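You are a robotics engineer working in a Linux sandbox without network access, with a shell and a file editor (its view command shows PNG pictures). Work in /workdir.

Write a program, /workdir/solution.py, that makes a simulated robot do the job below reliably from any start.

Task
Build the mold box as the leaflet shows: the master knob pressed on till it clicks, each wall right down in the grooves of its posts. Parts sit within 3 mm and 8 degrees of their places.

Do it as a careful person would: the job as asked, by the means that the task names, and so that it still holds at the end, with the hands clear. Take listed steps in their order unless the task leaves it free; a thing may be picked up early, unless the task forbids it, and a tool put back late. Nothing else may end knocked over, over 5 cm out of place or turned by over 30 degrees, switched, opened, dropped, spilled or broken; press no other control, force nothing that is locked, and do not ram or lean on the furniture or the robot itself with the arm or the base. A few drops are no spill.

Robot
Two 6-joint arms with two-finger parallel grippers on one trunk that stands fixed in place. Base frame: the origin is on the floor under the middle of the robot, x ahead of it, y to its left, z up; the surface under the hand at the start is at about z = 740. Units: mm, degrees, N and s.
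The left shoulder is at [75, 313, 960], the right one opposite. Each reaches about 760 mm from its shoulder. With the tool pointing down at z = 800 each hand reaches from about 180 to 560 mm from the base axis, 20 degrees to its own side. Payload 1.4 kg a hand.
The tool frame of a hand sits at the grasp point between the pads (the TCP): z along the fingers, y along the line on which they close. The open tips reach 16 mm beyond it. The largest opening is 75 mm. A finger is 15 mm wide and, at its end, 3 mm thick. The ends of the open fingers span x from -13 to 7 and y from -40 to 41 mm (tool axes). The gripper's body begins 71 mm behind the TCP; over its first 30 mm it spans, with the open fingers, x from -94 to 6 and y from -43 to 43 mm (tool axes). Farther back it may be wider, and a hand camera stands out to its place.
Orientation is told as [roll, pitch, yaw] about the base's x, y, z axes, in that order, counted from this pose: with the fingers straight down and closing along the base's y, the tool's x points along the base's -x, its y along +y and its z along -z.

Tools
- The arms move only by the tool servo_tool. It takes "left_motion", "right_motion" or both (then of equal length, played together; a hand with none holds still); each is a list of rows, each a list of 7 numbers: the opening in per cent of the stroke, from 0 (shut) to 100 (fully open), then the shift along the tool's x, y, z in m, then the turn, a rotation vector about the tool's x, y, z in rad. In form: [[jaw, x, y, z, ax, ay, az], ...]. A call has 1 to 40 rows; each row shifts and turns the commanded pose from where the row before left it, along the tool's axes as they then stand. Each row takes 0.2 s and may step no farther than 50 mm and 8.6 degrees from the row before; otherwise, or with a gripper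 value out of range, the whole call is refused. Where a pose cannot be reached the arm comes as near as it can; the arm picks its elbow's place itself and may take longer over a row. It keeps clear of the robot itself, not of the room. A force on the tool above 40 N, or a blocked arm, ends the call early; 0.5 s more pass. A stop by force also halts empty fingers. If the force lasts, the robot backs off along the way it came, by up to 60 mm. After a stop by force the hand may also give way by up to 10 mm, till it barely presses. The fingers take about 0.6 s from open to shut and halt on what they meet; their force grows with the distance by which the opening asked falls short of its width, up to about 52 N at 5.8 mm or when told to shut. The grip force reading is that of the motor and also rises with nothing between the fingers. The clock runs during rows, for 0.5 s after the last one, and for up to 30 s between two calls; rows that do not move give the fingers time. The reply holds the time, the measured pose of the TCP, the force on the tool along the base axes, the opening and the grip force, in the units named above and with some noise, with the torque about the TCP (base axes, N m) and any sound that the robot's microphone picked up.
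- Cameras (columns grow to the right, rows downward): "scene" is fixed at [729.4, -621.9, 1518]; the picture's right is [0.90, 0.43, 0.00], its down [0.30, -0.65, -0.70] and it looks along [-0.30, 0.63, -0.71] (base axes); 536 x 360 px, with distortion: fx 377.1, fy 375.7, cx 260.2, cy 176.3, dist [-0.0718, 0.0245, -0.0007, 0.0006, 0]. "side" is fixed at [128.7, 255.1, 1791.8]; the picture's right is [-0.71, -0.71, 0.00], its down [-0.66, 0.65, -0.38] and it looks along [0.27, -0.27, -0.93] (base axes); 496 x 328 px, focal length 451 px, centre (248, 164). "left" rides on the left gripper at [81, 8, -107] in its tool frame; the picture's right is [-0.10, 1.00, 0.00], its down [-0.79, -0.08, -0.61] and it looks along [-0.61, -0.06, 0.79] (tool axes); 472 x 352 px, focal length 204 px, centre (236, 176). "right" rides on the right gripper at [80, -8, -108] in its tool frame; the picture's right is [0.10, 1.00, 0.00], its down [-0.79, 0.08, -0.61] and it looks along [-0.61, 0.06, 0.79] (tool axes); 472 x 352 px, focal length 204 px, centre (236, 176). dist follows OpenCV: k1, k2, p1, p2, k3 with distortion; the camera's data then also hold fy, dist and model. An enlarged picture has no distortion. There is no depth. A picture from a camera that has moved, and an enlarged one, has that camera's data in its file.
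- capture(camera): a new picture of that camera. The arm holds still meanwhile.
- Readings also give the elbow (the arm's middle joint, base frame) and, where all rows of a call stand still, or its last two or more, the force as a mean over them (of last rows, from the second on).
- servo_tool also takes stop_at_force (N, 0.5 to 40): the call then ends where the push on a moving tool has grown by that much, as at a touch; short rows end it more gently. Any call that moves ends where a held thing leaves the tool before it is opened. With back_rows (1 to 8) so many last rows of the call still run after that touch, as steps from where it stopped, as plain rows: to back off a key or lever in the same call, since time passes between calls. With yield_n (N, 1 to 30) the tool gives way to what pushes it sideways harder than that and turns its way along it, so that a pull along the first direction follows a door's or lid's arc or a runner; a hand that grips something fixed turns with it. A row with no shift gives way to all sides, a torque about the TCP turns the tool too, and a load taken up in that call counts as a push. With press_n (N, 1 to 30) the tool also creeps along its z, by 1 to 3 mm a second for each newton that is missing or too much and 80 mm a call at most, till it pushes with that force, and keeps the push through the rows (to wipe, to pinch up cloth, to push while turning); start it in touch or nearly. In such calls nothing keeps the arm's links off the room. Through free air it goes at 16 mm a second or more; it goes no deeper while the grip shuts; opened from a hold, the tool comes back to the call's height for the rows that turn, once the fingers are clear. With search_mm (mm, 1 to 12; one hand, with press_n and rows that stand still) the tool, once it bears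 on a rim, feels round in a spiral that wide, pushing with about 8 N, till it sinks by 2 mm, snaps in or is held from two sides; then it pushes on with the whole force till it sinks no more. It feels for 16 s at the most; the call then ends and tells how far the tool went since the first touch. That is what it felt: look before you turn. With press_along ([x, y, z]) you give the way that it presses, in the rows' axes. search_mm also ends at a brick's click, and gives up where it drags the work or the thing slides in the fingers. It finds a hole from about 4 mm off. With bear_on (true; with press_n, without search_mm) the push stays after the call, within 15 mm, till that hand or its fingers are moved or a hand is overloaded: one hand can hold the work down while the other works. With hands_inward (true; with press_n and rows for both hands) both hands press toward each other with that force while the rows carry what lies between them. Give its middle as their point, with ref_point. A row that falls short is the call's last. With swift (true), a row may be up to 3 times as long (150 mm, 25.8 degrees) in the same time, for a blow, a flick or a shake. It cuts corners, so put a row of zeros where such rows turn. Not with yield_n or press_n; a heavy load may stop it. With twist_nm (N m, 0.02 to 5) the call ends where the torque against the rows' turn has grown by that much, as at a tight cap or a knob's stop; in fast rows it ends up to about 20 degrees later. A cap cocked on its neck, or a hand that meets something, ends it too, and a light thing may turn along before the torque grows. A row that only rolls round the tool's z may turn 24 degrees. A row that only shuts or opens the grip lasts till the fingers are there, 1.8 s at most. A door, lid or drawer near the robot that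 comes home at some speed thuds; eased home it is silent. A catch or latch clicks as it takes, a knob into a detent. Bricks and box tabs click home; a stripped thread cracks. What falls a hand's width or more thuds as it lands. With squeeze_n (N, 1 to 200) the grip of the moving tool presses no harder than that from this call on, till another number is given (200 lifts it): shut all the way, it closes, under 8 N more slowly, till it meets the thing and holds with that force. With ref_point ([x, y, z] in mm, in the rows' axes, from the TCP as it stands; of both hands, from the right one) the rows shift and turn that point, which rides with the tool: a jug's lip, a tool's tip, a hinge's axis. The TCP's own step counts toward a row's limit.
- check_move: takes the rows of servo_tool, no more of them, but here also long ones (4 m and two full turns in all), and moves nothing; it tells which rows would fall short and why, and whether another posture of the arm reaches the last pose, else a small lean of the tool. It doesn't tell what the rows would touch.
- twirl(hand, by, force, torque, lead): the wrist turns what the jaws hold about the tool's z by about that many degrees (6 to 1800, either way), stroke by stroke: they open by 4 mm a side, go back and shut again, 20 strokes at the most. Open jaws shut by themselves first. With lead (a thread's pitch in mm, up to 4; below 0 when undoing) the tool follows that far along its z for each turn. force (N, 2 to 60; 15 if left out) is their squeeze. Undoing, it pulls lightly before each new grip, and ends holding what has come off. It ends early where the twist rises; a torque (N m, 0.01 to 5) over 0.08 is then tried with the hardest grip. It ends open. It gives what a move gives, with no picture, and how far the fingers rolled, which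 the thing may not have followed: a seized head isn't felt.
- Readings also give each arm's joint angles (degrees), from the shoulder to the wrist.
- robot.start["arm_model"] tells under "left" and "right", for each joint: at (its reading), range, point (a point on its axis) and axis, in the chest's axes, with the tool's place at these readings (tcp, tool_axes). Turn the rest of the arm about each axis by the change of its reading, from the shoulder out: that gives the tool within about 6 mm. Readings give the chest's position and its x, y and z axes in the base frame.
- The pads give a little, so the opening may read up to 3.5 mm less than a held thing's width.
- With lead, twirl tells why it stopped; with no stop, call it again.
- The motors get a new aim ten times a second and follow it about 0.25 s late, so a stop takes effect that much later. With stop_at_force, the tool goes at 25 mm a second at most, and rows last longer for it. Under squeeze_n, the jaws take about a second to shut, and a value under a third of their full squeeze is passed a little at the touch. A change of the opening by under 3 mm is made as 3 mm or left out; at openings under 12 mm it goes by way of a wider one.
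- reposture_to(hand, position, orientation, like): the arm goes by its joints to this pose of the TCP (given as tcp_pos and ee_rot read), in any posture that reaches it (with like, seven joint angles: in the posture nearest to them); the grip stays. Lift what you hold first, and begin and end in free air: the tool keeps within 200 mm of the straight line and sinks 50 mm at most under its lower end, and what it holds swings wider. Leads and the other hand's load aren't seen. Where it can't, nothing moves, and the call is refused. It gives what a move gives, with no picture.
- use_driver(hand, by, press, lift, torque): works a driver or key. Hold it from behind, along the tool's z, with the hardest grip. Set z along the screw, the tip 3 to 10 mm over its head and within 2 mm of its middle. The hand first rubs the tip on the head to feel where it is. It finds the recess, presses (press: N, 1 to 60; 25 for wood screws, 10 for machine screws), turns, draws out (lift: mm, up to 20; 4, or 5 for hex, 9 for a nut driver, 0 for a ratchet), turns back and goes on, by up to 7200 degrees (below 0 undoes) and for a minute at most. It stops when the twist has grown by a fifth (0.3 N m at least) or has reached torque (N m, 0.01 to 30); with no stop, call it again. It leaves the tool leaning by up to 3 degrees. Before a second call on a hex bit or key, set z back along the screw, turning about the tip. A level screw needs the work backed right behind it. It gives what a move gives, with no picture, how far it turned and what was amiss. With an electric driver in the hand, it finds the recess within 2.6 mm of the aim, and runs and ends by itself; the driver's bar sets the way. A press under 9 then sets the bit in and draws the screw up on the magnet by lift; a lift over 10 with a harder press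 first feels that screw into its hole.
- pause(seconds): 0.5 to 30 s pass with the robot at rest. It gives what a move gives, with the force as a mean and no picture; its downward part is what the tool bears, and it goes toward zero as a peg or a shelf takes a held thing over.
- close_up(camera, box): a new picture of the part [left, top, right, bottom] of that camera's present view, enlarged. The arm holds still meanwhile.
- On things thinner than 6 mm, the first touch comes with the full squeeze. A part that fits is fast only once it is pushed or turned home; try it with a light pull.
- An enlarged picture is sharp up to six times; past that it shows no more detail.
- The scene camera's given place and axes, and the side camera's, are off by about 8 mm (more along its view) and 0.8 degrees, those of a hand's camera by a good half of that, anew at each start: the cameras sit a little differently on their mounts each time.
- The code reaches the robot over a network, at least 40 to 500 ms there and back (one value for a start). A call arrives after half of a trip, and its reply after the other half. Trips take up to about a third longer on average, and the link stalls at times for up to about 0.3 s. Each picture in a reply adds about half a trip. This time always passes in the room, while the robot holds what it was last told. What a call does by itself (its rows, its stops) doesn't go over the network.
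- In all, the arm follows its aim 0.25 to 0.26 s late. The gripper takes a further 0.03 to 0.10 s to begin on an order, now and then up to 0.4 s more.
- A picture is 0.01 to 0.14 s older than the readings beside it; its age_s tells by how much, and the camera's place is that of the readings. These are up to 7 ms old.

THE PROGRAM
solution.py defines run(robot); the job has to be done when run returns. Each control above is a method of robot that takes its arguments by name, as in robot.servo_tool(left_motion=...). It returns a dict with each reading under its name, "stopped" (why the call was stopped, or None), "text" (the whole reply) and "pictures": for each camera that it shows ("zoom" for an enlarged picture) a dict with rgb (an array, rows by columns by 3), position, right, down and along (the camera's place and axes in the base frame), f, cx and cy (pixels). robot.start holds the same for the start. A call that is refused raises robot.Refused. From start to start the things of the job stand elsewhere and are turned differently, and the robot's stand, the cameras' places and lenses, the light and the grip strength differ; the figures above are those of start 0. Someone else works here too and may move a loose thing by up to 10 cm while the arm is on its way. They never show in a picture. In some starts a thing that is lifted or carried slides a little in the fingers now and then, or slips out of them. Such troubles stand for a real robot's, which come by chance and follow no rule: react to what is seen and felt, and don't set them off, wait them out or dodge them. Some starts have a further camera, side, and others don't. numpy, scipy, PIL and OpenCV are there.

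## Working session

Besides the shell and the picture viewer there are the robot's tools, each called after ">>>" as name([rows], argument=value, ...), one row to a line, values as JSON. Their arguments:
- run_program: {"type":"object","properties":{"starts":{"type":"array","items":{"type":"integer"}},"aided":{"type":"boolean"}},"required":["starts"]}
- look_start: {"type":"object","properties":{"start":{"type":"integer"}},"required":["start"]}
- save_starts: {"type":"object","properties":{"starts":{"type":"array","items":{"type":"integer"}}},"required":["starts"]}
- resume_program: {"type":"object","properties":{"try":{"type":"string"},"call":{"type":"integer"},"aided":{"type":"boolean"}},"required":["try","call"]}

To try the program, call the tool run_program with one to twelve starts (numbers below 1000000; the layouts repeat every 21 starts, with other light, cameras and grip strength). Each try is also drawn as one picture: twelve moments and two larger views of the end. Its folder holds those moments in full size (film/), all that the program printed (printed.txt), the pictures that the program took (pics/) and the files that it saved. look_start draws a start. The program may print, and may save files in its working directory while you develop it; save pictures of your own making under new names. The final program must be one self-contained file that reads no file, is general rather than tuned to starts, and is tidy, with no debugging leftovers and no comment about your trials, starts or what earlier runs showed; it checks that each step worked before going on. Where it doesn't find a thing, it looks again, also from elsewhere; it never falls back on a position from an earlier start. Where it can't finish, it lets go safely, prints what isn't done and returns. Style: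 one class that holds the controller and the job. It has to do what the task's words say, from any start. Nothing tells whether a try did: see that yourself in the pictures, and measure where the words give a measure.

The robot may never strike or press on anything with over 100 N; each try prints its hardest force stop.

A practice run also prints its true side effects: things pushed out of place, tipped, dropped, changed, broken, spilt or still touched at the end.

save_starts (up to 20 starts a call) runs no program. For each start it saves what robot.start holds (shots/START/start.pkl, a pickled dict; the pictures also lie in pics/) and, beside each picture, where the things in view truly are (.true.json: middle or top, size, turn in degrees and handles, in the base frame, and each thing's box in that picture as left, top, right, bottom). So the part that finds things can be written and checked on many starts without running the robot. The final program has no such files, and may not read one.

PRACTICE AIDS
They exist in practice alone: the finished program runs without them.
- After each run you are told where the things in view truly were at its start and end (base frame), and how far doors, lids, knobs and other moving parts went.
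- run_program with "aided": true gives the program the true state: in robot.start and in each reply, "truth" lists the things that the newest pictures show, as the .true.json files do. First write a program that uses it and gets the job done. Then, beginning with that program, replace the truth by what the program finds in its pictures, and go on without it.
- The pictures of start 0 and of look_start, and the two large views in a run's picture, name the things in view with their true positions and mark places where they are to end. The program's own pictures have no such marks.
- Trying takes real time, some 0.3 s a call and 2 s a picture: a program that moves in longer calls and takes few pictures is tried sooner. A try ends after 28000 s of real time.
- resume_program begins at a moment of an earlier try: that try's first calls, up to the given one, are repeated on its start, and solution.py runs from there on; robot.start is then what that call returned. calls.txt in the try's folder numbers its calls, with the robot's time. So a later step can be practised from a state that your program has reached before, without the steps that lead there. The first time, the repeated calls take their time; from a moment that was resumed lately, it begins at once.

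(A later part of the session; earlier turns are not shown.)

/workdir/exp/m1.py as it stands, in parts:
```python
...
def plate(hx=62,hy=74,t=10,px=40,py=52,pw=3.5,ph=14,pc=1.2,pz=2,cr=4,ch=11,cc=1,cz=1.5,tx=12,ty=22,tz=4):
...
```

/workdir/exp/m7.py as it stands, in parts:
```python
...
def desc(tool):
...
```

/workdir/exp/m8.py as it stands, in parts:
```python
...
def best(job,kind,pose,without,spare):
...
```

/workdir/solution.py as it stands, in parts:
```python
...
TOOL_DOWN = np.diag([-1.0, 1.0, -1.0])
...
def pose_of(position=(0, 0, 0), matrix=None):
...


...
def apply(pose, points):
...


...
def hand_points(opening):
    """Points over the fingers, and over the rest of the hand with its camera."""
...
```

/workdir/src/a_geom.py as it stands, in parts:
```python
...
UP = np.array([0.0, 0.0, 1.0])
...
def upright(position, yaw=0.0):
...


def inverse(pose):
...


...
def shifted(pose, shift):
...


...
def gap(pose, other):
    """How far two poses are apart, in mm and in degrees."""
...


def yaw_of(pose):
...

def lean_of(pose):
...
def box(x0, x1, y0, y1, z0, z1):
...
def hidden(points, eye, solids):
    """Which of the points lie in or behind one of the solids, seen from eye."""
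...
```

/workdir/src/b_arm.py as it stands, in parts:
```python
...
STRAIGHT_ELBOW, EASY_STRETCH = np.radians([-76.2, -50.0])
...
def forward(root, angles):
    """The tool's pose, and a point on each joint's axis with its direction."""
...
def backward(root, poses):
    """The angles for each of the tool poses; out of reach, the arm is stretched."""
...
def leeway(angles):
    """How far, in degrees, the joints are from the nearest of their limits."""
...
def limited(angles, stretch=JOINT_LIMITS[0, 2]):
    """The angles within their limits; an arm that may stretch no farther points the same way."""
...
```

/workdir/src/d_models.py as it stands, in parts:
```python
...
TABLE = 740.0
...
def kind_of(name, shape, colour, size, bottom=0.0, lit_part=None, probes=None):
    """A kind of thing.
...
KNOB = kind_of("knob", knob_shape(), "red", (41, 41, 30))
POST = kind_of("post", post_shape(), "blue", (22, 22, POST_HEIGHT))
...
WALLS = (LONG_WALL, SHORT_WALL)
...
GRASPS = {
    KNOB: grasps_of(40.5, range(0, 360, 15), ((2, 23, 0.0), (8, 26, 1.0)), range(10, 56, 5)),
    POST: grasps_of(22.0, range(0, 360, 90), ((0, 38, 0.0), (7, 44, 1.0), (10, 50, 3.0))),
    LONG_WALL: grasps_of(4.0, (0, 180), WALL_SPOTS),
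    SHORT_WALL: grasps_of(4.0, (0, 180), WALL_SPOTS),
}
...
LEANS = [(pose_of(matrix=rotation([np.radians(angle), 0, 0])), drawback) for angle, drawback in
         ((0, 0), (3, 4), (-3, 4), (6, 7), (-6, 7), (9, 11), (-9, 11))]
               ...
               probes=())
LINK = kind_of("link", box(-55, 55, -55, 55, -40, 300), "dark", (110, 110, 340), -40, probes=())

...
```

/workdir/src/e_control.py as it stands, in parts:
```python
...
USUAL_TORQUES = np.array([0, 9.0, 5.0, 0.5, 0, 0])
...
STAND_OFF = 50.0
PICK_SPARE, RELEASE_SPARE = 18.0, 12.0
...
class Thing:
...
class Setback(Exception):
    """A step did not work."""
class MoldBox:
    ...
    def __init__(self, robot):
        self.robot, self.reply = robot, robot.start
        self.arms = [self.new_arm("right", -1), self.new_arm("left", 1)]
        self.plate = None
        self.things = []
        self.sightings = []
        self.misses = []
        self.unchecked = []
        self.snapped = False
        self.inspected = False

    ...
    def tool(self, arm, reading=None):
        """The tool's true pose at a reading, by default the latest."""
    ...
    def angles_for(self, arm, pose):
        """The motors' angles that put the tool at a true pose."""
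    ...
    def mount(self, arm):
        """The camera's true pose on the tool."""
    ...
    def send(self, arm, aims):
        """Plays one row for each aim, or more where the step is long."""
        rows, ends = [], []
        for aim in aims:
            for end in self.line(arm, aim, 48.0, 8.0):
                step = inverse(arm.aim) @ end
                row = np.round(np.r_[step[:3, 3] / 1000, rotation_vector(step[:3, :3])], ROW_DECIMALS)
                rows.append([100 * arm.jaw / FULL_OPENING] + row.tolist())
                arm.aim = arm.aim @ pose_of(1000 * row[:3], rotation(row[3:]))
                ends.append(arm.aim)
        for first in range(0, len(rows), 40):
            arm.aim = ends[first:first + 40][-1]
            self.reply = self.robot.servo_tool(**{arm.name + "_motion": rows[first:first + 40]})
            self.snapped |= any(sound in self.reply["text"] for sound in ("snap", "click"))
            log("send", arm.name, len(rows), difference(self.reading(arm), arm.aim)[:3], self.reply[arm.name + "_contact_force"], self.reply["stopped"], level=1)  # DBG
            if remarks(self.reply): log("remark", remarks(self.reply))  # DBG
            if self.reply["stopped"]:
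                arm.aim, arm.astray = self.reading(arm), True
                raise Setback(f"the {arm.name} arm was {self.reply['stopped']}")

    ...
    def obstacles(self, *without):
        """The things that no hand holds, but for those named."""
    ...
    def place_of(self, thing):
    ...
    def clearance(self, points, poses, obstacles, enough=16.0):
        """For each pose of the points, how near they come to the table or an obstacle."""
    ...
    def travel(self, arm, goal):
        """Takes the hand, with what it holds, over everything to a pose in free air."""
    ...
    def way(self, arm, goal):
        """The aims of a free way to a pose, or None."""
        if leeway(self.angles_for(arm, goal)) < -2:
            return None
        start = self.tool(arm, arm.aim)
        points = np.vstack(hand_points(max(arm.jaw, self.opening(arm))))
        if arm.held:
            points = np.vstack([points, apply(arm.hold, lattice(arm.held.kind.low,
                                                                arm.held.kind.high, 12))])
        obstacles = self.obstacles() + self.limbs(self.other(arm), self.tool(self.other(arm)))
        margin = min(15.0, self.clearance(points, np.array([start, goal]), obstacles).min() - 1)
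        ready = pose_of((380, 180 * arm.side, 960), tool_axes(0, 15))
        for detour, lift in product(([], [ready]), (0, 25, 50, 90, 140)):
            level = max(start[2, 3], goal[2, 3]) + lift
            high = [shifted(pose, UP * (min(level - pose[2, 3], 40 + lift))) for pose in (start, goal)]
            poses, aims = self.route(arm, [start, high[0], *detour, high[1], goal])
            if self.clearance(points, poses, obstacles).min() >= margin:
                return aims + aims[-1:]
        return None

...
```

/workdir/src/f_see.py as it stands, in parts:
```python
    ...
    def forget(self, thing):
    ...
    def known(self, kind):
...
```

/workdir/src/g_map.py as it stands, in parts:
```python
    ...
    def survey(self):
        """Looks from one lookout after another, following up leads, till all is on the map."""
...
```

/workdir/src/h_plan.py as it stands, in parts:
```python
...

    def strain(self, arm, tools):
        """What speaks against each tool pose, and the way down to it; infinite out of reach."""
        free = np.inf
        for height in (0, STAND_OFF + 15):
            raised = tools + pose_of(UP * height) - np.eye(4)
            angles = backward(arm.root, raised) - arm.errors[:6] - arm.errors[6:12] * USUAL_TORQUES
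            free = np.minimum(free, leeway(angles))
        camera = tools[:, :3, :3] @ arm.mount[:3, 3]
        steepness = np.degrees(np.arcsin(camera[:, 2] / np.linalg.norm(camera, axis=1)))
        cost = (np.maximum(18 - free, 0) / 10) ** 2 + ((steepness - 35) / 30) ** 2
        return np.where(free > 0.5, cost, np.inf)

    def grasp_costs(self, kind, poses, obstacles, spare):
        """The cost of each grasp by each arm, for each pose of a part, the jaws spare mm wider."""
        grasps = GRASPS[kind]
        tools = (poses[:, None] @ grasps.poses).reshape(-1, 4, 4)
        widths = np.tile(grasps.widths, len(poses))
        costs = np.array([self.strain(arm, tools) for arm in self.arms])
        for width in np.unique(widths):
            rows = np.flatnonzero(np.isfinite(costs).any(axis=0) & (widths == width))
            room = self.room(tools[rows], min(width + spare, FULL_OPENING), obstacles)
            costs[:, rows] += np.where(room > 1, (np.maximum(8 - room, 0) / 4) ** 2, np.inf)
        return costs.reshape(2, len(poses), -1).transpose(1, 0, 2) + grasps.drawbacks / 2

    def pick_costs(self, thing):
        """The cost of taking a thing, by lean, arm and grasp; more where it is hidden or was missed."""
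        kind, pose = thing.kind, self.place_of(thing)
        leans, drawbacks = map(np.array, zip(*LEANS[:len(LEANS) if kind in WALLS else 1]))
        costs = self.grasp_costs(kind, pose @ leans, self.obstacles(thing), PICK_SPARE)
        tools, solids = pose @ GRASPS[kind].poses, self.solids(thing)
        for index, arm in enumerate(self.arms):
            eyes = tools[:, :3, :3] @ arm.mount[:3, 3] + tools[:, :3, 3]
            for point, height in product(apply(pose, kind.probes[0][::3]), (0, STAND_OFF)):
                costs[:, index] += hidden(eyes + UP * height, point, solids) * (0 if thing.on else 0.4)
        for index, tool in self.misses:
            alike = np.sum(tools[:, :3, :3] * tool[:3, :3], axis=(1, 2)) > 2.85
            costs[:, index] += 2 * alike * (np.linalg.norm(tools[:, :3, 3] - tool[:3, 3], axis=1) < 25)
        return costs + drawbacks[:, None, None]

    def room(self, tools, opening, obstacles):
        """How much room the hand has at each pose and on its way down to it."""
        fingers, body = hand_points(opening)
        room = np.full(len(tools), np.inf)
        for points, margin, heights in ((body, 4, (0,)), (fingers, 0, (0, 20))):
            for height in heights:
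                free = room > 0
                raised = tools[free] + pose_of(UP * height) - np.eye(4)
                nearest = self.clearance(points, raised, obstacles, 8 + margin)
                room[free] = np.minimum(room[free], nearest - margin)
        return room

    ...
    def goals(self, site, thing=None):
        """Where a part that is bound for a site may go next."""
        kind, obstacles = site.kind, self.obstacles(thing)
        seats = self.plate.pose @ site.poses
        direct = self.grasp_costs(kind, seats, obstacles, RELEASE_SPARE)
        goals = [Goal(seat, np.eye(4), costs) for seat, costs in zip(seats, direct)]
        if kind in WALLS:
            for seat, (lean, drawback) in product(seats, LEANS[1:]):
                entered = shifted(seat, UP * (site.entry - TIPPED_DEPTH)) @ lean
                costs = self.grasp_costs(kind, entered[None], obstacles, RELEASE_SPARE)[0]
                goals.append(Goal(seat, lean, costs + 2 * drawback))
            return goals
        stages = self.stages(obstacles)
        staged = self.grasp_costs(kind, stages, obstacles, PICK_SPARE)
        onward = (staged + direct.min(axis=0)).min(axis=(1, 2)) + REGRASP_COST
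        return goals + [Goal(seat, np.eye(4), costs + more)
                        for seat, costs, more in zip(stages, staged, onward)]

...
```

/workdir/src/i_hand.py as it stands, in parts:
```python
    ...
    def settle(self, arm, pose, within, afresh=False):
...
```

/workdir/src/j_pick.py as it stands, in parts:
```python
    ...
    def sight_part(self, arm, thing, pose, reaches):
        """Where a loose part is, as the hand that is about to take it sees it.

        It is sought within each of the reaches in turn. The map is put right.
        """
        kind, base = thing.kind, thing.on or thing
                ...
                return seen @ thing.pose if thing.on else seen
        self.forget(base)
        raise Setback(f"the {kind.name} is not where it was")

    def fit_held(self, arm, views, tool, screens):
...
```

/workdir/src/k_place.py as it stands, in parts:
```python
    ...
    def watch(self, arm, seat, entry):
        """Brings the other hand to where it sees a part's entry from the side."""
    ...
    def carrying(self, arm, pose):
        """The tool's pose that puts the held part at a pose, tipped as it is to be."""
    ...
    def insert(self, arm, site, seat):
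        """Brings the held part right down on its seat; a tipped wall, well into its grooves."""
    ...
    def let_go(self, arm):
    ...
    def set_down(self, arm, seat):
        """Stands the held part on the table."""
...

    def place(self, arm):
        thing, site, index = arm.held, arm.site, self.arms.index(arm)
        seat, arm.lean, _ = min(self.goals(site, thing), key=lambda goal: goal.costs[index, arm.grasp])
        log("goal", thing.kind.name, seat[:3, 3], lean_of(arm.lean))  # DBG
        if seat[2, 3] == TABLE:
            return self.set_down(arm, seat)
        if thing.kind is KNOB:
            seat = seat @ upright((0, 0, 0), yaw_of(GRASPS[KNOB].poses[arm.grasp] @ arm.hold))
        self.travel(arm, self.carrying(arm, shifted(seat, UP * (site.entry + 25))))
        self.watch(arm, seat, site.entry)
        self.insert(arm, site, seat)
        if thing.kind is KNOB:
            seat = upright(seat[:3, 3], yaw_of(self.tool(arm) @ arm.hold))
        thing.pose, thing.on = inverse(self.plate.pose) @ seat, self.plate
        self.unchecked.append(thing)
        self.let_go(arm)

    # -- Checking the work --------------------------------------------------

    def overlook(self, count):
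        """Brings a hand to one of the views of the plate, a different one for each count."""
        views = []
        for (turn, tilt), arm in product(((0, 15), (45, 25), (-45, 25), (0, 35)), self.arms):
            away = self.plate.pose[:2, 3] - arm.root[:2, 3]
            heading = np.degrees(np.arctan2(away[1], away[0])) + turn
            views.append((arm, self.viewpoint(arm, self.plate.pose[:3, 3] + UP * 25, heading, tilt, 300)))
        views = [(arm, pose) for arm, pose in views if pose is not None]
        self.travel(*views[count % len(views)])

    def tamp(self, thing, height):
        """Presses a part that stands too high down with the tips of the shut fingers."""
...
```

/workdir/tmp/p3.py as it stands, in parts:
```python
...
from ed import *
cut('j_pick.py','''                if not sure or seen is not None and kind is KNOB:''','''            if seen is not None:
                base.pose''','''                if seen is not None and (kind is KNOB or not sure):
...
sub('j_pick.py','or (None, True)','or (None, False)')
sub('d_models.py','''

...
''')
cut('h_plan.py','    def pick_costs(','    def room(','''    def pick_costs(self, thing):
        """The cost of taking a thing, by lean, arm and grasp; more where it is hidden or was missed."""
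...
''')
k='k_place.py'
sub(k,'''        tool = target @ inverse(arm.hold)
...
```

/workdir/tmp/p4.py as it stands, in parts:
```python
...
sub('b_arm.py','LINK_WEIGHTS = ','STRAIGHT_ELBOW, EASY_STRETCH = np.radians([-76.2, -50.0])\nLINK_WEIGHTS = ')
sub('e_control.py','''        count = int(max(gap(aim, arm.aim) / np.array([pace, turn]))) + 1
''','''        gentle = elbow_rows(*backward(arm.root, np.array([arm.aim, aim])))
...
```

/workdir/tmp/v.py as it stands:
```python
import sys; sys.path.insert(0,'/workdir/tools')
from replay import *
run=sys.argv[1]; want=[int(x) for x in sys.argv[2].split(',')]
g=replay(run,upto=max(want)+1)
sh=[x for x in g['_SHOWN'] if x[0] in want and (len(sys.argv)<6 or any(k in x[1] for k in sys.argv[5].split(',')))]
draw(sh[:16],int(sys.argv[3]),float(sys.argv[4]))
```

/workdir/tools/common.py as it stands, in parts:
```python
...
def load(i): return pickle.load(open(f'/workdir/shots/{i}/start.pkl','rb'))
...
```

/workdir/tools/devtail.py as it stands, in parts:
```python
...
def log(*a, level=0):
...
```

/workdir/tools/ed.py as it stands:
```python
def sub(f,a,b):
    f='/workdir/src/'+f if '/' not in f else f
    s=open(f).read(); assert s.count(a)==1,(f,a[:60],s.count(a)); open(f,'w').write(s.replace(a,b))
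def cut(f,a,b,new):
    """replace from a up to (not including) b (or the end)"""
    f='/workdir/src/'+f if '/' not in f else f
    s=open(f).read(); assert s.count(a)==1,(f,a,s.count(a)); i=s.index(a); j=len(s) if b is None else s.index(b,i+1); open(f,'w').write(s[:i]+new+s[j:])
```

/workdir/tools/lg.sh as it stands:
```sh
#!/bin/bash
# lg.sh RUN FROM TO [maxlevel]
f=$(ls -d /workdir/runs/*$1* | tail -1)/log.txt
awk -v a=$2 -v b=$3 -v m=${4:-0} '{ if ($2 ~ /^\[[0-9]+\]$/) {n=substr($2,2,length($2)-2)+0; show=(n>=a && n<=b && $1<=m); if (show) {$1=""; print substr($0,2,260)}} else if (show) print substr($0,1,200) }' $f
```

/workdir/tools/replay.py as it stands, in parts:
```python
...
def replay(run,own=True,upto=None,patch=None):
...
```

```bash
cd /workdir && cat tools/replay.py tools/v.py tools/build.py exp/m7.py
```

```text
"""replay(run, own=True, upto=None): runs that run's solution (or the current one) on its recorded replies."""
import sys; sys.path.insert(0,'/workdir/tools')
from dev import *
class End(BaseException): pass
class Fake:
    class Refused(Exception): pass
    def __init__(s,start,calls,upto): s.start=start; s.calls=calls[:upto]; s.i=0
    def __getattr__(s,name):
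        def call(**kw):
            if s.i>=len(s.calls) or s.calls[s.i][0]!=name: raise End(s.i)
            r=s.calls[s.i][2]; s.i+=1
            if isinstance(r,str): raise s.Refused(r)
            return r
        return call
def rundir(run): return sorted(glob.glob(f'/workdir/runs/*{run}') or glob.glob(f'/workdir/runs/{run}_*'))[-1]
def replay(run,own=True,upto=None,patch=None):
    d=rundir(run); start,calls=pickle.load(open(d+'/calls.pkl','rb'))
    g={}; f=d+'/solution.py' if own else '/workdir/solution.py'; exec(compile(open(f).read(),f,'exec'),g); g['REPLAY']=True
    init=g['MoldBox'].__init__
    def keep(self,robot): g['job']=self; init(self,robot)
    g['MoldBox'].__init__=keep
    if patch: patch(g)
    try: g['run'](Fake(start,calls,upto))
    except End as e: print('replay ended at call',e,'of',len(calls))
    return g
def draw(shown,cols=4,s=1.0,plain=False):
    sheet([cv2.resize(rgb_of(v),None,fx=s,fy=s,interpolation=cv2.INTER_CUBIC) if plain else overlay(v,placed(sh,f.pose),scr,s=s) for i,n,v,sh,f,scr in shown],cols,labels=[f'{i} {n} {f.support:.2f} {f.count}' for i,n,v,sh,f,scr in shown])
if __name__=='__main__':
    # replay.py RUN FIRST LAST [name filter] [cols] [scale]
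    a=sys.argv; g=replay(a[1],upto=int(a[3])+1)
    sh=[x for x in g['_SHOWN'] if int(a[2])<=x[0]<=int(a[3]) and (len(a)<5 or any(k in x[1] for k in a[4].split(',')))]
    print(len(sh),'fits'); draw(sh[-16:],int(a[5]) if len(a)>5 else 4,float(a[6]) if len(a)>6 else 1.0)
import sys; sys.path.insert(0,'/workdir/tools')
from replay import *
out=[]
for a in sys.argv[3:]:
    run,calls,*flt=a.split(':'); want=[int(x) for x in calls.split(',')]
    g=replay(run,upto=max(want)+1)
    out+=[(f'{run[9:]}/{x[0]}',)+x[1:] for x in g['_SHOWN'] if x[0] in want and (not flt or x[1].startswith(flt[0]))]
draw(out[:20],int(sys.argv[1]),float(sys.argv[2]))
import sys,glob
final='final' in sys.argv
extra=[a for a in sys.argv[1:] if a.endswith('.py')]
t=''.join(open(n).read() for n in sorted(glob.glob('/workdir/src/[a-z]_*.py')))
if final: t=''.join(l for l in t.splitlines(True) if not l.rstrip().endswith('# DBG'))
else:
    for a in sys.argv[1:]:
        if a.startswith('resume='):
            import pickle,base64,zlib
            run,call=a[7:].split(':'); d=sorted(glob.glob(f'/workdir/runs/{run}*'))[-1]
            t+=f"\nRESUME = ({call}, {base64.b64encode(zlib.compress(pickle.load(open(d+'/marks.pkl','rb'))[int(call)]))!r})\n"
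    t+=''.join('\n'+open(e).read() for e in extra)+open('/workdir/tools/devtail.py').read()
open('/workdir/solution.py','w').write(t); compile(t,'solution.py','exec'); print(len(t.splitlines()),'lines')
# offline planning on the true layouts
import sys; sys.path.insert(0,'/workdir/tools')
import subprocess; subprocess.run(['python3','/workdir/tools/build.py'])
exec(open('/workdir/solution.py').read())
from common import load,truth
import time
PY={0:50,1:55,2:2,3:-42,4:5,5:-5,6:106,7:102,8:95,9:-8,10:46,11:-51,12:46,13:-112,14:34,15:57,16:114,17:10,18:53,19:98,20:40}
LF={0:(775,65,-3),1:(760,108,3),2:(865,-72,-2),3:(865,-18,2),10:(836,23,3),11:(834,-184,1),12:(795,62,-9),14:(821,-39,10),15:(794,172,-10),16:(806,238,-6),4:(839,-13,4),5:(838,-79,8),6:(797,162,-1),7:(833,201,-2),8:(792,148,9),9:(814,131,-2),19:(800,200,0)}
def world(i):
    job=MoldBox(SimpleNamespace(start=load(i)))
    job.plate=job.add(PLATE,upright((565 if i==18 else 520,PY[i],751.8)))
    T=truth(i); seen=set()
    for t in T:
        k=(t['name'],tuple(np.round(np.array(t['centre'])/5)))
        if k in seen: continue
        seen.add(k); c=np.array(t['centre'],float); yaw=t.get('yaw',t.get('turn',0))
        if 'post' in t['name']: job.add(POST,upright((c[0],c[1],740),yaw))
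        elif 'knob' in t['name']: job.add(KNOB,upright((c[0],c[1],740),yaw))
        elif 'holder' in t['name']:
            h=job.add(HOLDER,upright((c[0],c[1],740),yaw))
            for y,kind in SLOTS: job.add(kind,pose_of((0,y,4)),h)
    x,y,a=LF.get(i,(860,PY[i],0)); job.add(LEAFLET,upright((x,y,740),a))
    return job
def desc(tool):
    z=tool[:3,2]; y=tool[:3,1]; h=np.degrees(np.arctan2(y[1],y[0]))-90; f=np.array([np.cos(np.radians(h)),np.sin(np.radians(h)),0])
    return f'{wrapped(h):.0f}/{np.degrees(np.arctan2(z@f,-z[2])):.0f}'
if __name__=='__main__':
  for i in map(int,sys.argv[1:]) if len(sys.argv)>1 else range(21):
    job=world(i); out=[]; t0=time.time()
    for step in STEPS:
        while not all(job.occupant(s) for s in step):
            try: arm,thing,g,site=job.plan(step)
            except Setback as e:
                out.append(step[0].kind.name+' FAIL'); s=[s for s in step if not job.occupant(s)][0]; job.add(s.kind,s.poses[0],job.plate); continue
            cost=float(_LOG[-1].split()[-3]); G=GRASPS[thing.kind].poses[g]; ai=job.arms.index(arm)
            goal=min(job.goals(site,thing),key=lambda o:o.costs[ai,g]); fin=goal.seat[2,3]>745
            a=desc(job.place_of(thing)@G); l=job.pick_costs(thing)[:,ai,g].argmin()
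            thing.pose,thing.on=(inverse(job.plate.pose)@goal.seat,job.plate) if fin else (goal.seat,None)
            out.append(f"{thing.kind.name[0]}{arm.name[0].upper()} {a}{f'~{l}' if l else ''}>{desc(job.place_of(thing)@G).split('/')[0]}{'' if fin else '*'}{f'~{lean_of(goal.lean):.0f}' if lean_of(goal.lean) else ''}"+(f" ({cost:.0f})" if cost>3.5 else ''))
    print(i,f'{time.time()-t0:.0f}s',' '.join(out))
```

```bash
cd /workdir && cat > tmp/q1.py <<'E'
import sys; sys.path.insert(0,'/workdir/tools')
from replay import *
g=replay('028_start55',upto=338)
job=g['job']; arm=job.arms[1]
globals().update({k:v for k,v in g.items() if not k.startswith('__')})
print(arm.held, arm.site.poses[0][:3,3])
site=arm.site
for goal in job.goals(site,arm.held)[:2]:
    print(goal.costs[1,arm.grasp])
    for h in (0,50,65,75):
        t=job.carrying(arm,shifted(goal.seat,UP*h)); a=job.angles_for(arm,t); print(h,np.degrees(a),leeway(a))
print(np.degrees(arm.errors[:12]))
E
python3 tmp/q1.py 2>&1 | tail -20 | cut -c1-200
```

```text
       [ 66.8 ,  47.05,  24.4 ],
       [ 66.8 ,  94.1 ,  -8.4 ],
       [ 66.8 ,  94.1 ,  -0.2 ],
       [ 66.8 ,  94.1 ,   8.  ],
       [ 66.8 ,  94.1 ,  16.2 ],
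       [ 66.8 ,  94.1 ,  24.4 ]]))), pose=array([[ -0.02,   1.  ,   0.  , 543.26],
       [ -1.  ,  -0.02,   0.  , 111.1 ],
       [  0.  ,   0.  ,   1.  , 740.  ],
       [  0.  ,   0.  ,   0.  ,   1.  ]]), on=None)) [  0. -52.   0.]
4.70491530663398
0 [-52.08  76.29 -54.43 -62.6   39.8   35.15] 13.566804713172084
50 [-52.08  73.92 -61.08 -53.6   39.8   35.15] 6.921864219575845
65 [-52.08  74.51 -65.67 -49.6   39.8   35.15] 2.333017702007389
75 [-52.08  76.17 -71.31 -45.62  39.8   35.15] -3.3081807005602992
inf
0 [ -38.3    88.85  -76.44   37.26  -30.89 -156.83] -40.26329100973937
50 [ -38.3    85.13  -76.44   40.98  -30.89 -156.83] -43.982883678068
65 [ -38.3    84.02  -76.44   42.09  -30.89 -156.83] -45.091765775219415
75 [ -38.3    83.29  -76.44   42.83  -30.89 -156.83] -45.82847059117198
[-0.05 -1.6  -0.66 -1.17  0.44  1.15  0.    0.12  0.24  0.23  0.31  0.  ]
```

View /workdir/start0/pics/000_scene.png

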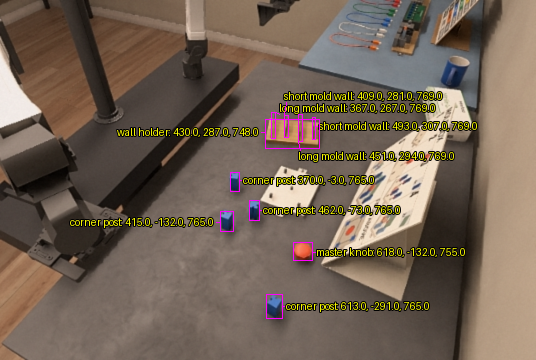

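```bash
cd /workdir && cat tools/common.py | head -40; python3 - <<'E'
import sys; sys.path.insert(0,'/workdir/tools')
from common import load
import cv2,numpy as np
s=load(0)
a=cv2.resize(s['pictures']['scene']['rgb'],None,fx=2,fy=2,interpolation=cv2.INTER_CUBIC)
b=cv2.resize(s['pictures']['side']['rgb'],None,fx=2,fy=2,interpolation=cv2.INTER_CUBIC)
im=np.zeros((720,620+992,3),np.uint8); im[:,:620]=a[:,:620]; im[:656,620:]=b
im=(255*(im/255.)**0.6).astype(np.uint8)
cv2.imwrite('tmp/a.png',im[...,::-1])
E
```

```text
import pickle, json, glob, numpy as np, cv2
def load(i): return pickle.load(open(f'/workdir/shots/{i}/start.pkl','rb'))
def truth(i):
    th={}
    for f in glob.glob(f'/workdir/shots/{i}/pics/*.true.json'):
        for t in json.load(open(f))['things']:
            th[(t['name'],tuple(t['centre']))]=t
    return [t for k,t in sorted(th.items())]
def proj(p,X):
    X=np.atleast_2d(X)-np.array(p['position'])
    x=X@np.array(p['right']);y=X@np.array(p['down']);z=X@np.array(p['along'])
    x=x/z;y=y/z
    if 'dist' in p:
        k1,k2,p1,p2,k3=p['dist'];r=x*x+y*y;g=1+k1*r+k2*r*r+k3*r**3
        x,y=x*g+2*p1*x*y+p2*(r+2*x*x),y*g+p1*(r+2*y*y)+2*p2*x*y
    return np.c_[x*p['f']+p['cx'],y*p.get('fy',p['f'])+p['cy']]
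def topview(p,z=750,x0=200,x1=900,y0=-650,y1=550,s=1.0):
    xs=np.arange(x1,x0,-1/s);ys=np.arange(y1,y0,-1/s)
    X,Y=np.meshgrid(xs,ys,indexing='ij')
    uv=proj(p,np.c_[X.ravel(),Y.ravel(),np.full(X.size,z)]).astype(np.float32).reshape(*X.shape,2)
    return cv2.remap(p['rgb'],uv[...,0],uv[...,1],cv2.INTER_LINEAR)
```

View /workdir/tmp/a.png

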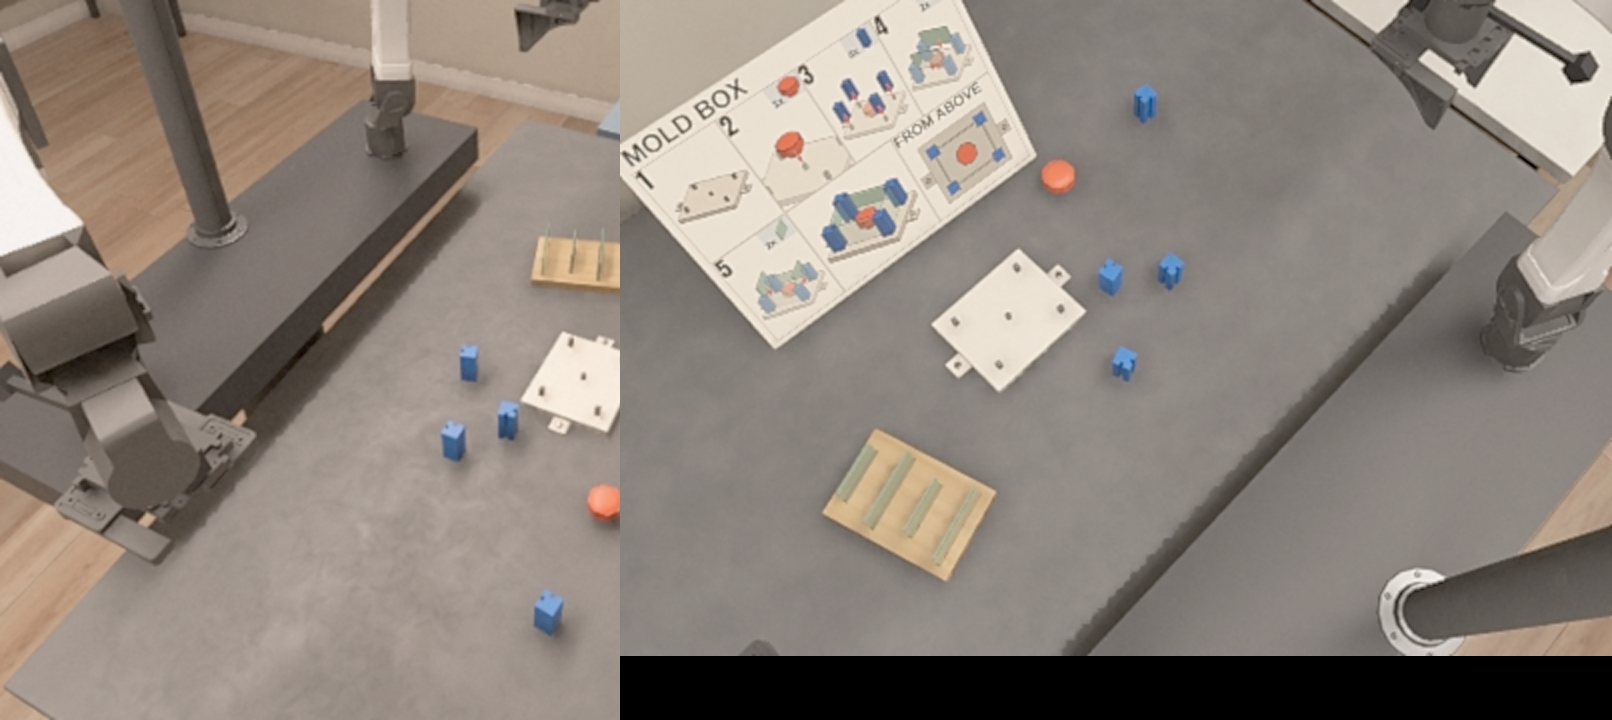

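```bash
cd /workdir && python3 - <<'E'
import sys; sys.path.insert(0,'/workdir/tools')
from common import load
import cv2,numpy as np
s=load(0)
def ray(p,u,v):
    K=np.array([[p['f'],0,p['cx']],[0,p.get('fy',p['f']),p['cy']],[0,0,1.]])
    x,y=cv2.undistortPoints(np.array([[[u,v]]],float),K,np.array(p.get('dist',[0]*5),float))[0,0]
    return np.array(p['position']),x*np.array(p['right'])+y*np.array(p['down'])+np.array(p['along'])
for c,u,v,z in (('scene',238,64,0),('scene',100,206,0),('scene',239,81.5,-60),('scene',193,76,0),('side',443.5,106.5,0),('side',228,325,0),('side',447,180,0)):
    o,d=ray(s['pictures'][c],u,v)
    print(c,u,v,[np.round(o+d*(zz+z-o[2])/d[2]) for zz in (870,890,960)])
print(s['arm_model']['left']['point'],s['arm_model']['left']['tcp'])
E
```

```text
scene 238 64 [array([158., 413., 870.]), array([175., 381., 890.]), array([237., 269., 960.])]
scene 100 206 [array([ 171., -286.,  870.]), array([ 188., -297.,  890.]), array([ 248., -333.,  960.])]
scene 239 81.5 [array([166., 400., 810.]), array([182., 371., 830.]), array([237., 270., 900.])]
scene 193 76 [array([ 60., 280., 870.]), array([ 81., 252., 890.]), array([153., 155., 960.])]
side 443.5 106.5 [array([ 175., -433.,  870.]), array([ 174., -418.,  890.]), array([ 171., -366.,  960.])]
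side 228 325 [array([183., 255., 870.]), array([182., 255., 890.]), array([178., 255., 960.])]
side 447 180 [array([  62., -289.,  870.]), array([  63., -277.,  890.]), array([  68., -236.,  960.])]
[[60.0, 300.0, -40.9], [75.5, 312.7, 0.0], [75.5, 312.7, 0.0], [91.1, 325.5, 263.2], [283.9, 483.5, 301.3], [315.0, 509.0, 227.7], [284.5, 484.4, 192.0]] [240.8, 485.9, 60.9]
```

```bash
cd /workdir && cat > tmp/q2.py <<'E'
import sys; sys.path.insert(0,'/workdir/tools')
import pickle,glob,re
exec(open('/workdir/solution.py').read())
pts=np.vstack(hand_points(40))
def reading(r,n):
    turn = Rotation.from_euler("xyz", r[n + "_ee_rot"], degrees=True)
    return pose_of(r[n + "_tcp_pos"], turn.as_matrix() @ TOOL_DOWN)
def dist(p):
    P=apply(p,pts); o=np.maximum(np.c_[P[:,0]-175,np.abs(P[:,1])-425,P[:,2]-870],0); d=np.linalg.norm(o,axis=1); return d.min(),pts[d.argmin()]
for d in sorted(glob.glob('runs/02[678]_*')):
    start,calls=pickle.load(open(d+'/calls.pkl','rb')); best=(1e9,)
    for i,(n,kw,r) in enumerate(calls):
        if n=='servo_tool' and not isinstance(r,str):
            a='left' if 'left_motion' in kw else 'right'
            x,p=dist(reading(r,a))
            if "robot's body" in r['text'] or 'other arm' in r['text']: print(' BODY',d,i,a,round(x),p,r[a+'_tcp_pos'],r[a+'_ee_rot'],r[a+'_joint angles'],r[a+'_elbow'])
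            elif x<best[0]: best=(round(x),i,a,p)
    print(d[5:],best[:3],end='; ')
E
python3 tmp/q2.py | cut -c1-1200
```

```text
026_start0 (50, 160, 'left'); 026_start1 (91, 523, 'right'); 026_start2 (58, 157, 'left'); 026_start3 (36, 207, 'right'); 027_start10 (35, 155, 'left'); 027_start11 (63, 90, 'left'); 027_start12 (57, 412, 'left'); 027_start14 (58, 206, 'left'); 027_start15 (78, 163, 'right'); 027_start16 (42, 545, 'left'); 027_start4 (53, 286, 'left'); 027_start5 (131, 10, 'right'); 027_start6 (54, 134, 'right'); 027_start7 (91, 274, 'right'); 027_start8 (28, 346, 'left'); 027_start9 (52, 238, 'left'); 028_start47 (62, 93, 'left'); 028_start48 (53, 91, 'right'); 028_start50 (28, 188, 'left'); 028_start54 (61, 212, 'left');  BODY runs/028_start55 339 left 0 [  82.  -28. -135.] [326.3, -178.0, 805.8] [3.6, -53.7, -4.1] [71.8, 57.6, 0.0, 67.9, 31.7, 140.1, 58.7] [135.9, 69.0, 1100.9]
 BODY runs/028_start55 341 left 0 [  82.  -28. -135.] [326.3, -180.8, 857.0] [3.2, -53.8, -4.3] [71.9, 53.6, 0.0, 63.5, 39.5, 140.1, 58.2] [132.1, 78.8, 1117.0]
 BODY runs/028_start55 342 left 0 [  82.  -28. -135.] [325.3, -181.4, 856.5] [3.3, -53.8, -4.5] [72.0, 53.6, 0.0, 63.5, 39.4, 140.1, 58.2] [132.1, 78.8, 1117.0]
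 BODY runs/028_start55 343 left 0 [  82.  -28. -135.] [325.3, -181.4, 856.4] [3.3, -53.8, -4.5] [72.0, 53.6, 0.0, 63.6, 39.4, 140.1, 58.2] [132.0, 78.9, 1116.0]
 BODY runs/028_start55 344 left 0 [  82.  -28. -135.] [325.3, -181.4, 856.4] [3.4, -53.8, -4.5] [72.0, 53.6, 0.0, 63.6, 39.4, 140.1, 58.2] [132.0, 78.9, 1116.0]
028_start55 (0, 338, 'left'); 028_start57 (61, 168, 'left'); 028_start58 (106, 20, 'left'); 028_start60 (95, 257, 'right'); 028_start61 (32, 230, 'left'); 
```

```bash
cd /workdir && cp -r src tmp/src_bak3 && python3 - <<'E'
import sys; sys.path.insert(0,'tools')
from ed import *
sub('d_models.py','''LINK = kind_of(''','''BEAM = kind_of("beam", box(-150, 185, -435, 435, -170, -85), "dark", (335, 870, 85), -170, probes=())
LINK = kind_of(''')
sub('e_control.py','''        self.things = []
''','''        self.things = [Thing(BEAM, pose_of(robot.start["chest position"]), None)]
''')
sub('e_control.py','''        if leeway(self.angles_for(arm, goal)) < -2:
            return None
''','''        if gap(self.tool(arm, forward(arm.root, limited(self.angles_for(arm, goal)))[0]), goal)[0] > 15:
            return None
''')
cut('h_plan.py','    def strain(','    def grasp_costs','''    def strain(self, arm, tools):
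        """What speaks against each tool pose, and the way down to it; infinite out of reach."""
        raised = np.array([tools, tools + pose_of(UP * STAND_OFF) - np.eye(4)])
        angles = backward(arm.root, raised) - arm.errors[:6] - arm.errors[6:12] * USUAL_TORQUES
        free = leeway(angles).min(axis=0)
        stretch = np.degrees(EASY_STRETCH - angles[..., 2].min(axis=0))
        camera = tools[:, :3, :3] @ arm.mount[:3, 3]
        steepness = np.degrees(np.arcsin(camera[:, 2] / np.linalg.norm(camera, axis=1)))
        cost = ((np.maximum(18 - free, 0) / 10) ** 2 + (np.maximum(stretch + 5, 0) / 7) ** 2
                + ((steepness - 35) / 30) ** 2)
        return np.where(free > 2, cost, np.inf)

''')
s=open('exp/m7.py').read()
s=s.replace("a=desc(job.place_of(thing)@G); ","a=desc(job.place_of(thing)@G); el=lambda: np.degrees(job.angles_for(arm,shifted(job.place_of(thing)@G,UP*50))[2]); e1=el(); ")
s=s.replace("""+(f" ({cost:.0f})" if cost>3.5 else ''))""","""+(f" ({cost:.0f})" if cost>3.5 else '')+(f" E{e1:.0f},{el():.0f}" if min(e1,el())<-50 else ''))
            if 'BRIEF' in __import__('os').environ and cost<5 and 'E' not in out[-1] and fin: out.pop()""")
open('exp/m7.py','w').write(s)
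E
(BRIEF=1 python3 exp/m7.py 0 1 2 3 4 5 6 7 8 9 10 > tmp/o1.txt &  sleep 3; BRIEF=1 python3 exp/m7.py 11 12 13 14 15 16 17 18 19 20 > tmp/o2.txt; wait); cat tmp/o1.txt tmp/o2.txt
```

```text
1950 lines
0 14s 
1 15s 
2 15s 
3 15s 
4 16s sL 79/20~1>0 (4) E-58,-34
5 14s 
6 19s pR -44/20>60*
7 16s pL -51/35>0 E-52,-5
8 16s 
9 16s kL -47/50>-45 (6) E-54,9
10 11s 
1950 lines
11 15s 
12 15s 
13 15s sR 88/45>0 (7) E-57,21 sL -92/35~5>0 (12) E-77,-45
14 14s 
15 16s lL -84/35>-90 (4) E17,-52
16 19s pR 14/20>-60*
17 15s 
18 14s pL -65/35>-90 E-52,-25 lL -95/55>-90~6 (20) E-25,-77
19 16s pR 20/60>90 (15) E-59,-22
20 16s 
```

```bash
cd /workdir && for s in 47 48 50 54 55 57 58 60 61; do echo -n "$s: "; grep -E "\] part .* (10|30) \[" runs/028_start$s/log.txt | python3 -c "
import sys,re,numpy as np
o=[]
for l in sys.stdin:
    v=np.array(l[l.rindex('[')+1:l.rindex(']')].split(),float); o.append(f'{np.hypot(*v[:2]):.0f}/{v[2]:.0f}')
print(' '.join(o),end='  ')"; grep -E "\] plate (left|right)" runs/028_start$s/log.txt | awk '{c[$4]++} END {print c["left"], c["right"]}'; done
```

```text
47: 9/-2 7/-0 5/-1 4/1 4/-2 5/2 3/1 2/0 0/1  5 5
48: 3/3 5/3 1/-1 10/0 3/-2 2/3 1/2 1/2 3/1 1/2  5 4
50: 4/-2 5/-4 1/4 2/3 2/3 5/1 2/0 1/1 2/0  5 4
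54: 1/-0 5/2 3/1 5/-2 3/-2 1/0 1/1 1/0 1/-1  5 5
55: 5/0 4/0 9/0 8/-1 6/-0 4/4 3/-1 1/0 1/-1  3 5
57: 1/0 3/0 2/3 1/0 3/-3 1/1 1/1 2/-0 0/-0  5 5
58: 12/-4 14/-2 12/-5  5 3
60: 5/-2 1/1 3/-2 4/-2 8/-3 2/1 2/-1 2/0 0/1  5 3
61: 6/4 0/1 1/-0 11/-9 9/-0 3/0 1/1 1/1 0/1  5 5
```

```bash
cd /workdir && cat runs/028_start*/log.txt | grep "\] stands" | awk '{print $4, $(NF-2), $(NF-1), $NF}' | sort -k2 -n | head -8; tools/lg.sh 028_start61 232 262 1 | grep -v -E "send|come" | cut -c1-170; python3 tools/v.py 3 1 028_start61:242,243,244,245,246
```

```text
long 0.61 115 1
long 0.64 118 1
long 0.66 117 1
long 0.66 132 1
long 0.66 199 2
long 0.67 116 1
long 0.67 116 1
long 0.67 135 1
[232] site right [-0.3 0.09 -1.93 0.05 0.02 -0.53] 0.88 367
[233] site left [-2.05 0.64 -1.51 0.37 0.09 0.17] 0.84 821
[233] both [ 8.99 0.58 4.48 0.1 1.02 -0.12] [ 0.58 0.1 -0.12] 0.92 364 2
[233] over [ 2.39 -0.74 34.03 -0.08 -1.28 -0.05]
[236] site right [-1.37 1.08 -2.14 0.15 0.19 -0.22] 0.73 486
[237] site left [-1.7 0.73 -1.56 0.37 0.08 0.2 ] 0.86 811
[237] both [ 0.28 0.02 -0.3 -0.07 -0.18 0.05] [ 0.6 0.03 -0.07] 0.9 347 2
[237] over [ 1.96 1.66 21.25 -0.17 0.06 -0.32]
[239] bear [ 0. 0. 12.5] [0 0 0] [-0.54 -0.33 14.74] [-0.3, -1.4, 1.3]
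[240] bear [ 0. 0. 15.5] [ 0. 0. -2.5] [-0.4 -1.11 13.7 ] [-1.1, -0.8, 2.0]
[241] bear [-0.09 0.08 15.5 ] [ 0. 0. -2.5] [ 0.59 -0.74 4.47] [-6.6, -4.7, 3.2]
[242] site right [-0.63 -2.57 -1.85 -0.31 1.3 0.55] 0.43 290
[243] site left [-1.6 0.77 -1.41 0.34 -0.03 0.24] 0.88 684
[243] SETBACK the right hand does not see the plate
[244] rise [ 0.24 -1.51 47.58 -0.1 0.65 -0.48]
[244] checkpoint 244
[244] goal post [464.33 153.16 751.8 ] 0.0
[246] watch 39 0.88
[248] site right [ 0.48 -1.62 -2.37 0.19 0.31 -0.31] 0.92 208
[249] site left [-1.98 0.24 -1.52 0.31 0.04 0.18] 0.87 796
[249] both [-0.27 -0.02 -0.33 -0.31 0.24 -0.18] [ 0.58 -0.27 -0.25] 0.85 383 2
[249] over [-1.21 -0.84 48.31 0.64 -0.61 0.35]
[252] site right [-1.22 1.28 -1.98 0.24 0.22 -0.3 ] 0.77 489
[253] site left [-1.68 0.87 -1.32 0.37 0.03 0.25] 0.86 820
[253] both [-0.24 0.01 0.99 0.16 -1.15 0.08] [ 0.59 -0.11 -0.17] 0.87 341 2
[253] over [ 1.78 1.32 21.4 -0.08 1.22 -0.17]
[256] site right [-1.12 1.65 -1.55 -0.12 0.33 -0.49] 0.72 462
[257] site left [-1.82 1.04 -1.63 0.39 0.12 0.27] 0.89 785
[257] both [-0.29 -0.05 0.81 0.23 0.65 -0.16] [ 0.54 0.11 -0.33] 0.88 344 2
[257] over [ 0.27 0.08 20.19 0.34 -0.36 0.06]
[259] bear [ 0. 0. 12.5] [0 0 0] [-0.43 -0.75 12.72] [1.2, -0.5, 2.3]
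[260] site right [-2.7 -3.47 -0.45 -0.31 1.06 0.32] 0.61 511
[261] site left [-1.65 0.81 -1.4 0.32 0.02 0.2 ] 0.88 712
[261] both [ 0.95 0. -1.53 -0.23 0.18 0.01] [ 0.54 -0.12 -0.32] 0.76 287 2
[261] over [-4.28 1.48 11.25 0.79 -0.06 -0.51]
[261] blocked [-4.28 1.48 11.25]
replay ended at call 247 of 451
```

View /workdir/tmp/a.png

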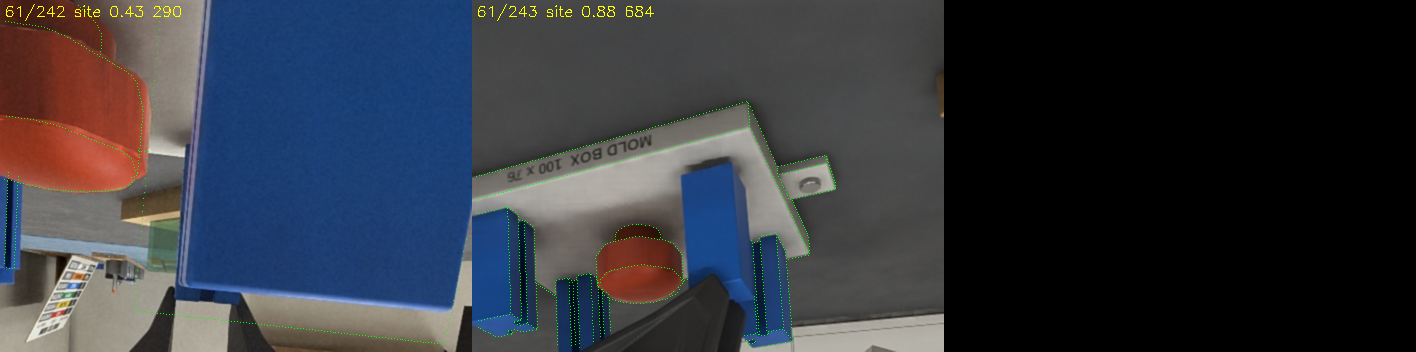

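```bash
cd /workdir && python3 - <<'E'
import sys; sys.path.insert(0,'tools')
from ed import *
# stillness when stretched
sub('e_control.py','''        rows, ends = [], []
        for aim in aims:
''','''        rows, ends = [], []
        stretched = backward(arm.root, aims[-1])[2] < EASY_STRETCH - 0.04
        for aim in aims + aims[-1:] * 5 * int(stretched):
''')
sub('e_control.py','''"""Plays one row for each aim, or more where the step is long."""''','''"""Plays a row for each aim, more for a long step; a stretched arm gets time to settle."""''')
# blindness
cut('h_plan.py','    def pick_costs(','    def room(','''    def blindness(self, kind, pose, thing):
        """By arm and grasp, the cost of a part at a pose being hidden from the hand's camera."""
        tools, solids = pose @ GRASPS[kind].poses, self.solids(thing)
        costs = np.zeros((2, len(tools)))
        for (index, arm), height in product(enumerate(self.arms), (0, STAND_OFF)):
            eyes = tools[:, :3, :3] @ arm.mount[:3, 3] + tools[:, :3, 3] + UP * height
            for point in apply(pose, kind.probes[0][::3]):
                costs[index] += 0.4 * hidden(eyes, point, solids)
        return costs

    def pick_costs(self, thing):
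        """The cost of taking a thing, by lean, arm and grasp; more where it was missed before."""
        kind, pose = thing.kind, self.place_of(thing)
        leans, drawbacks = map(np.array, zip(*LEANS[:len(LEANS) if kind in WALLS else 1]))
        costs = self.grasp_costs(kind, pose @ leans, self.obstacles(thing), PICK_SPARE)
        if kind not in WALLS:
            costs += self.blindness(kind, pose, thing)
        return costs + drawbacks[:, None, None] + self.mistrust(kind, pose)

    def mistrust(self, kind, pose):
        """By arm and grasp, the cost of trying again what did not work with a part at a pose."""
        tools = pose @ GRASPS[kind].poses
        costs = np.zeros((2, len(tools)))
        for index, tool in self.misses:
            alike = np.sum(tools[:, :3, :3] * tool[:3, :3], axis=(1, 2)) > 2.85
            costs[index] += 2 * alike * (np.linalg.norm(tools[:, :3, 3] - tool[:3, 3], axis=1) < 25)
        return costs

''')
sub('h_plan.py','''        direct = self.grasp_costs(kind, seats, obstacles, RELEASE_SPARE)
''','''        direct = self.grasp_costs(kind, seats, obstacles, RELEASE_SPARE)
        direct += [self.mistrust(kind, seat) for seat in seats]
        if kind is POST:
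            direct += self.blindness(kind, seats[0], thing)
''')
sub('h_plan.py','''        staged = self.grasp_costs(kind, stages, obstacles, PICK_SPARE)
''','''        staged = self.grasp_costs(kind, stages, obstacles, PICK_SPARE)
        staged += [self.mistrust(kind, stage) for stage in stages]
''')
# place
cut('k_place.py','    def place(self, arm):','    # -- Checking the work','''    def place(self, arm):
        """Puts the held part on its site, or on the table to be taken anew."""
        thing, site, index = arm.held, arm.site, self.arms.index(arm)
        seat, arm.lean, costs = min(self.goals(site, thing),
                                    key=lambda goal: goal.costs[index, arm.grasp])
        log("goal", thing.kind.name, seat[:3, 3], lean_of(arm.lean), costs[index, arm.grasp])  # DBG
        self.misses.append((index, seat @ GRASPS[thing.kind].poses[arm.grasp]))
        if np.isinf(costs[index, arm.grasp]):
            self.survey(again=True)
            raise Setback(f"there is no room to put the {thing.kind.name} down")
        if seat[2, 3] == TABLE:
            self.set_down(arm, seat)
        else:
            self.mount_part(arm, site, seat)
        self.misses.pop()

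    def mount_part(self, arm, site, seat):
        thing = arm.held
        if thing.kind is KNOB:
            seat = seat @ upright((0, 0, 0), yaw_of(GRASPS[KNOB].poses[arm.grasp] @ arm.hold))
        self.travel(arm, self.carrying(arm, shifted(seat, UP * (site.entry + 25))))
        self.watch(arm, seat, site.entry)
        self.insert(arm, site, seat)
        if thing.kind is KNOB:
            seat = upright(seat[:3, 3], yaw_of(self.tool(arm) @ arm.hold))
        thing.pose, thing.on = inverse(self.plate.pose) @ seat, self.plate
        self.unchecked.append(thing)
        self.let_go(arm)

''')
E
grep -n "survey" src/*.py
```

```text
src/g_map.py:127:    def survey(self):
src/k_place.py:222:            self.survey(again=True)
src/z_run.py:32:            self.survey()
```

```bash
cd /workdir && python3 - <<'E'
import sys; sys.path.insert(0,'tools')
from ed import *
sub('k_place.py','''        if np.isinf(costs[index, arm.grasp]):
            self.survey(again=True)
            raise Setback(f"there is no room to put the {thing.kind.name} down")
''','')
sub('k_place.py','''        seat, arm.lean, costs = min(self.goals(site, thing),
                                    key=lambda goal: goal.costs[index, arm.grasp])
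        log("goal", thing.kind.name, seat[:3, 3], lean_of(arm.lean), costs[index, arm.grasp])  # DBG
''','''        seat, arm.lean, _ = min(self.goals(site, thing), key=lambda goal: goal.costs[index, arm.grasp])
        log("goal", thing.kind.name, seat[:3, 3], lean_of(arm.lean), _[index, arm.grasp])  # DBG
''')
sub('j_pick.py','''        """Where a loose part is, as the hand that is about to take it sees it.

        It is sought within each of the reaches in turn. The map is put right.
        """''','''        """Where a loose part is, as a hand near it sees it, or None.

        It is sought within each of the reaches in turn. The map is put right.
        """''')
sub('j_pick.py','''        self.forget(base)
        raise Setback(f"the {kind.name} is not where it was")
''','''        return None

    def sight_neighbours(self, arm, thing, tool):
        """Looks again at the loose parts that a hand will come near on its way to a thing."""
        points = np.vstack(hand_points(arm.jaw))
        for other in self.known(KNOB) + self.known(POST):
            room = self.clearance(points, tool[None], [(other.kind, shifted(other.pose, -UP))], 30)[0]
            if other is not thing and not other.on and room < min(30, self.clearance(points, tool[None], [], 30)[0] + 30):
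                self.sight_part(arm, other, other.pose, (12,))
''')
E
sed -n '/def clearance/,/return nearest/p' src/e_control.py
```

```text
    def clearance(self, points, poses, obstacles, enough=16.0):
        """For each pose of the points, how near they come to the table or an obstacle."""
        x, y, z = np.float32(np.swapaxes(poses[:, :3], 0, 1)) @ np.float32(ring(points, 1).T)
        nearest = np.minimum(z.min(axis=1) - TABLE, enough)
        for kind, pose in obstacles:
            corners = self.around(kind, pose, enough)
            low, high = corners.min(axis=0), corners.max(axis=0) + UP * PEG_HEIGHT * (kind is PLATE)
            close = np.nonzero((z < high[2]) & (x > low[0]) & (x < high[0])
                               & (y > low[1]) & (y < high[1]))
            local = apply(inverse(pose), np.c_[x[close], y[close], z[close]])
            np.minimum.at(nearest, close[0], clearances(local, kind.shape.solids))
        return nearest
```

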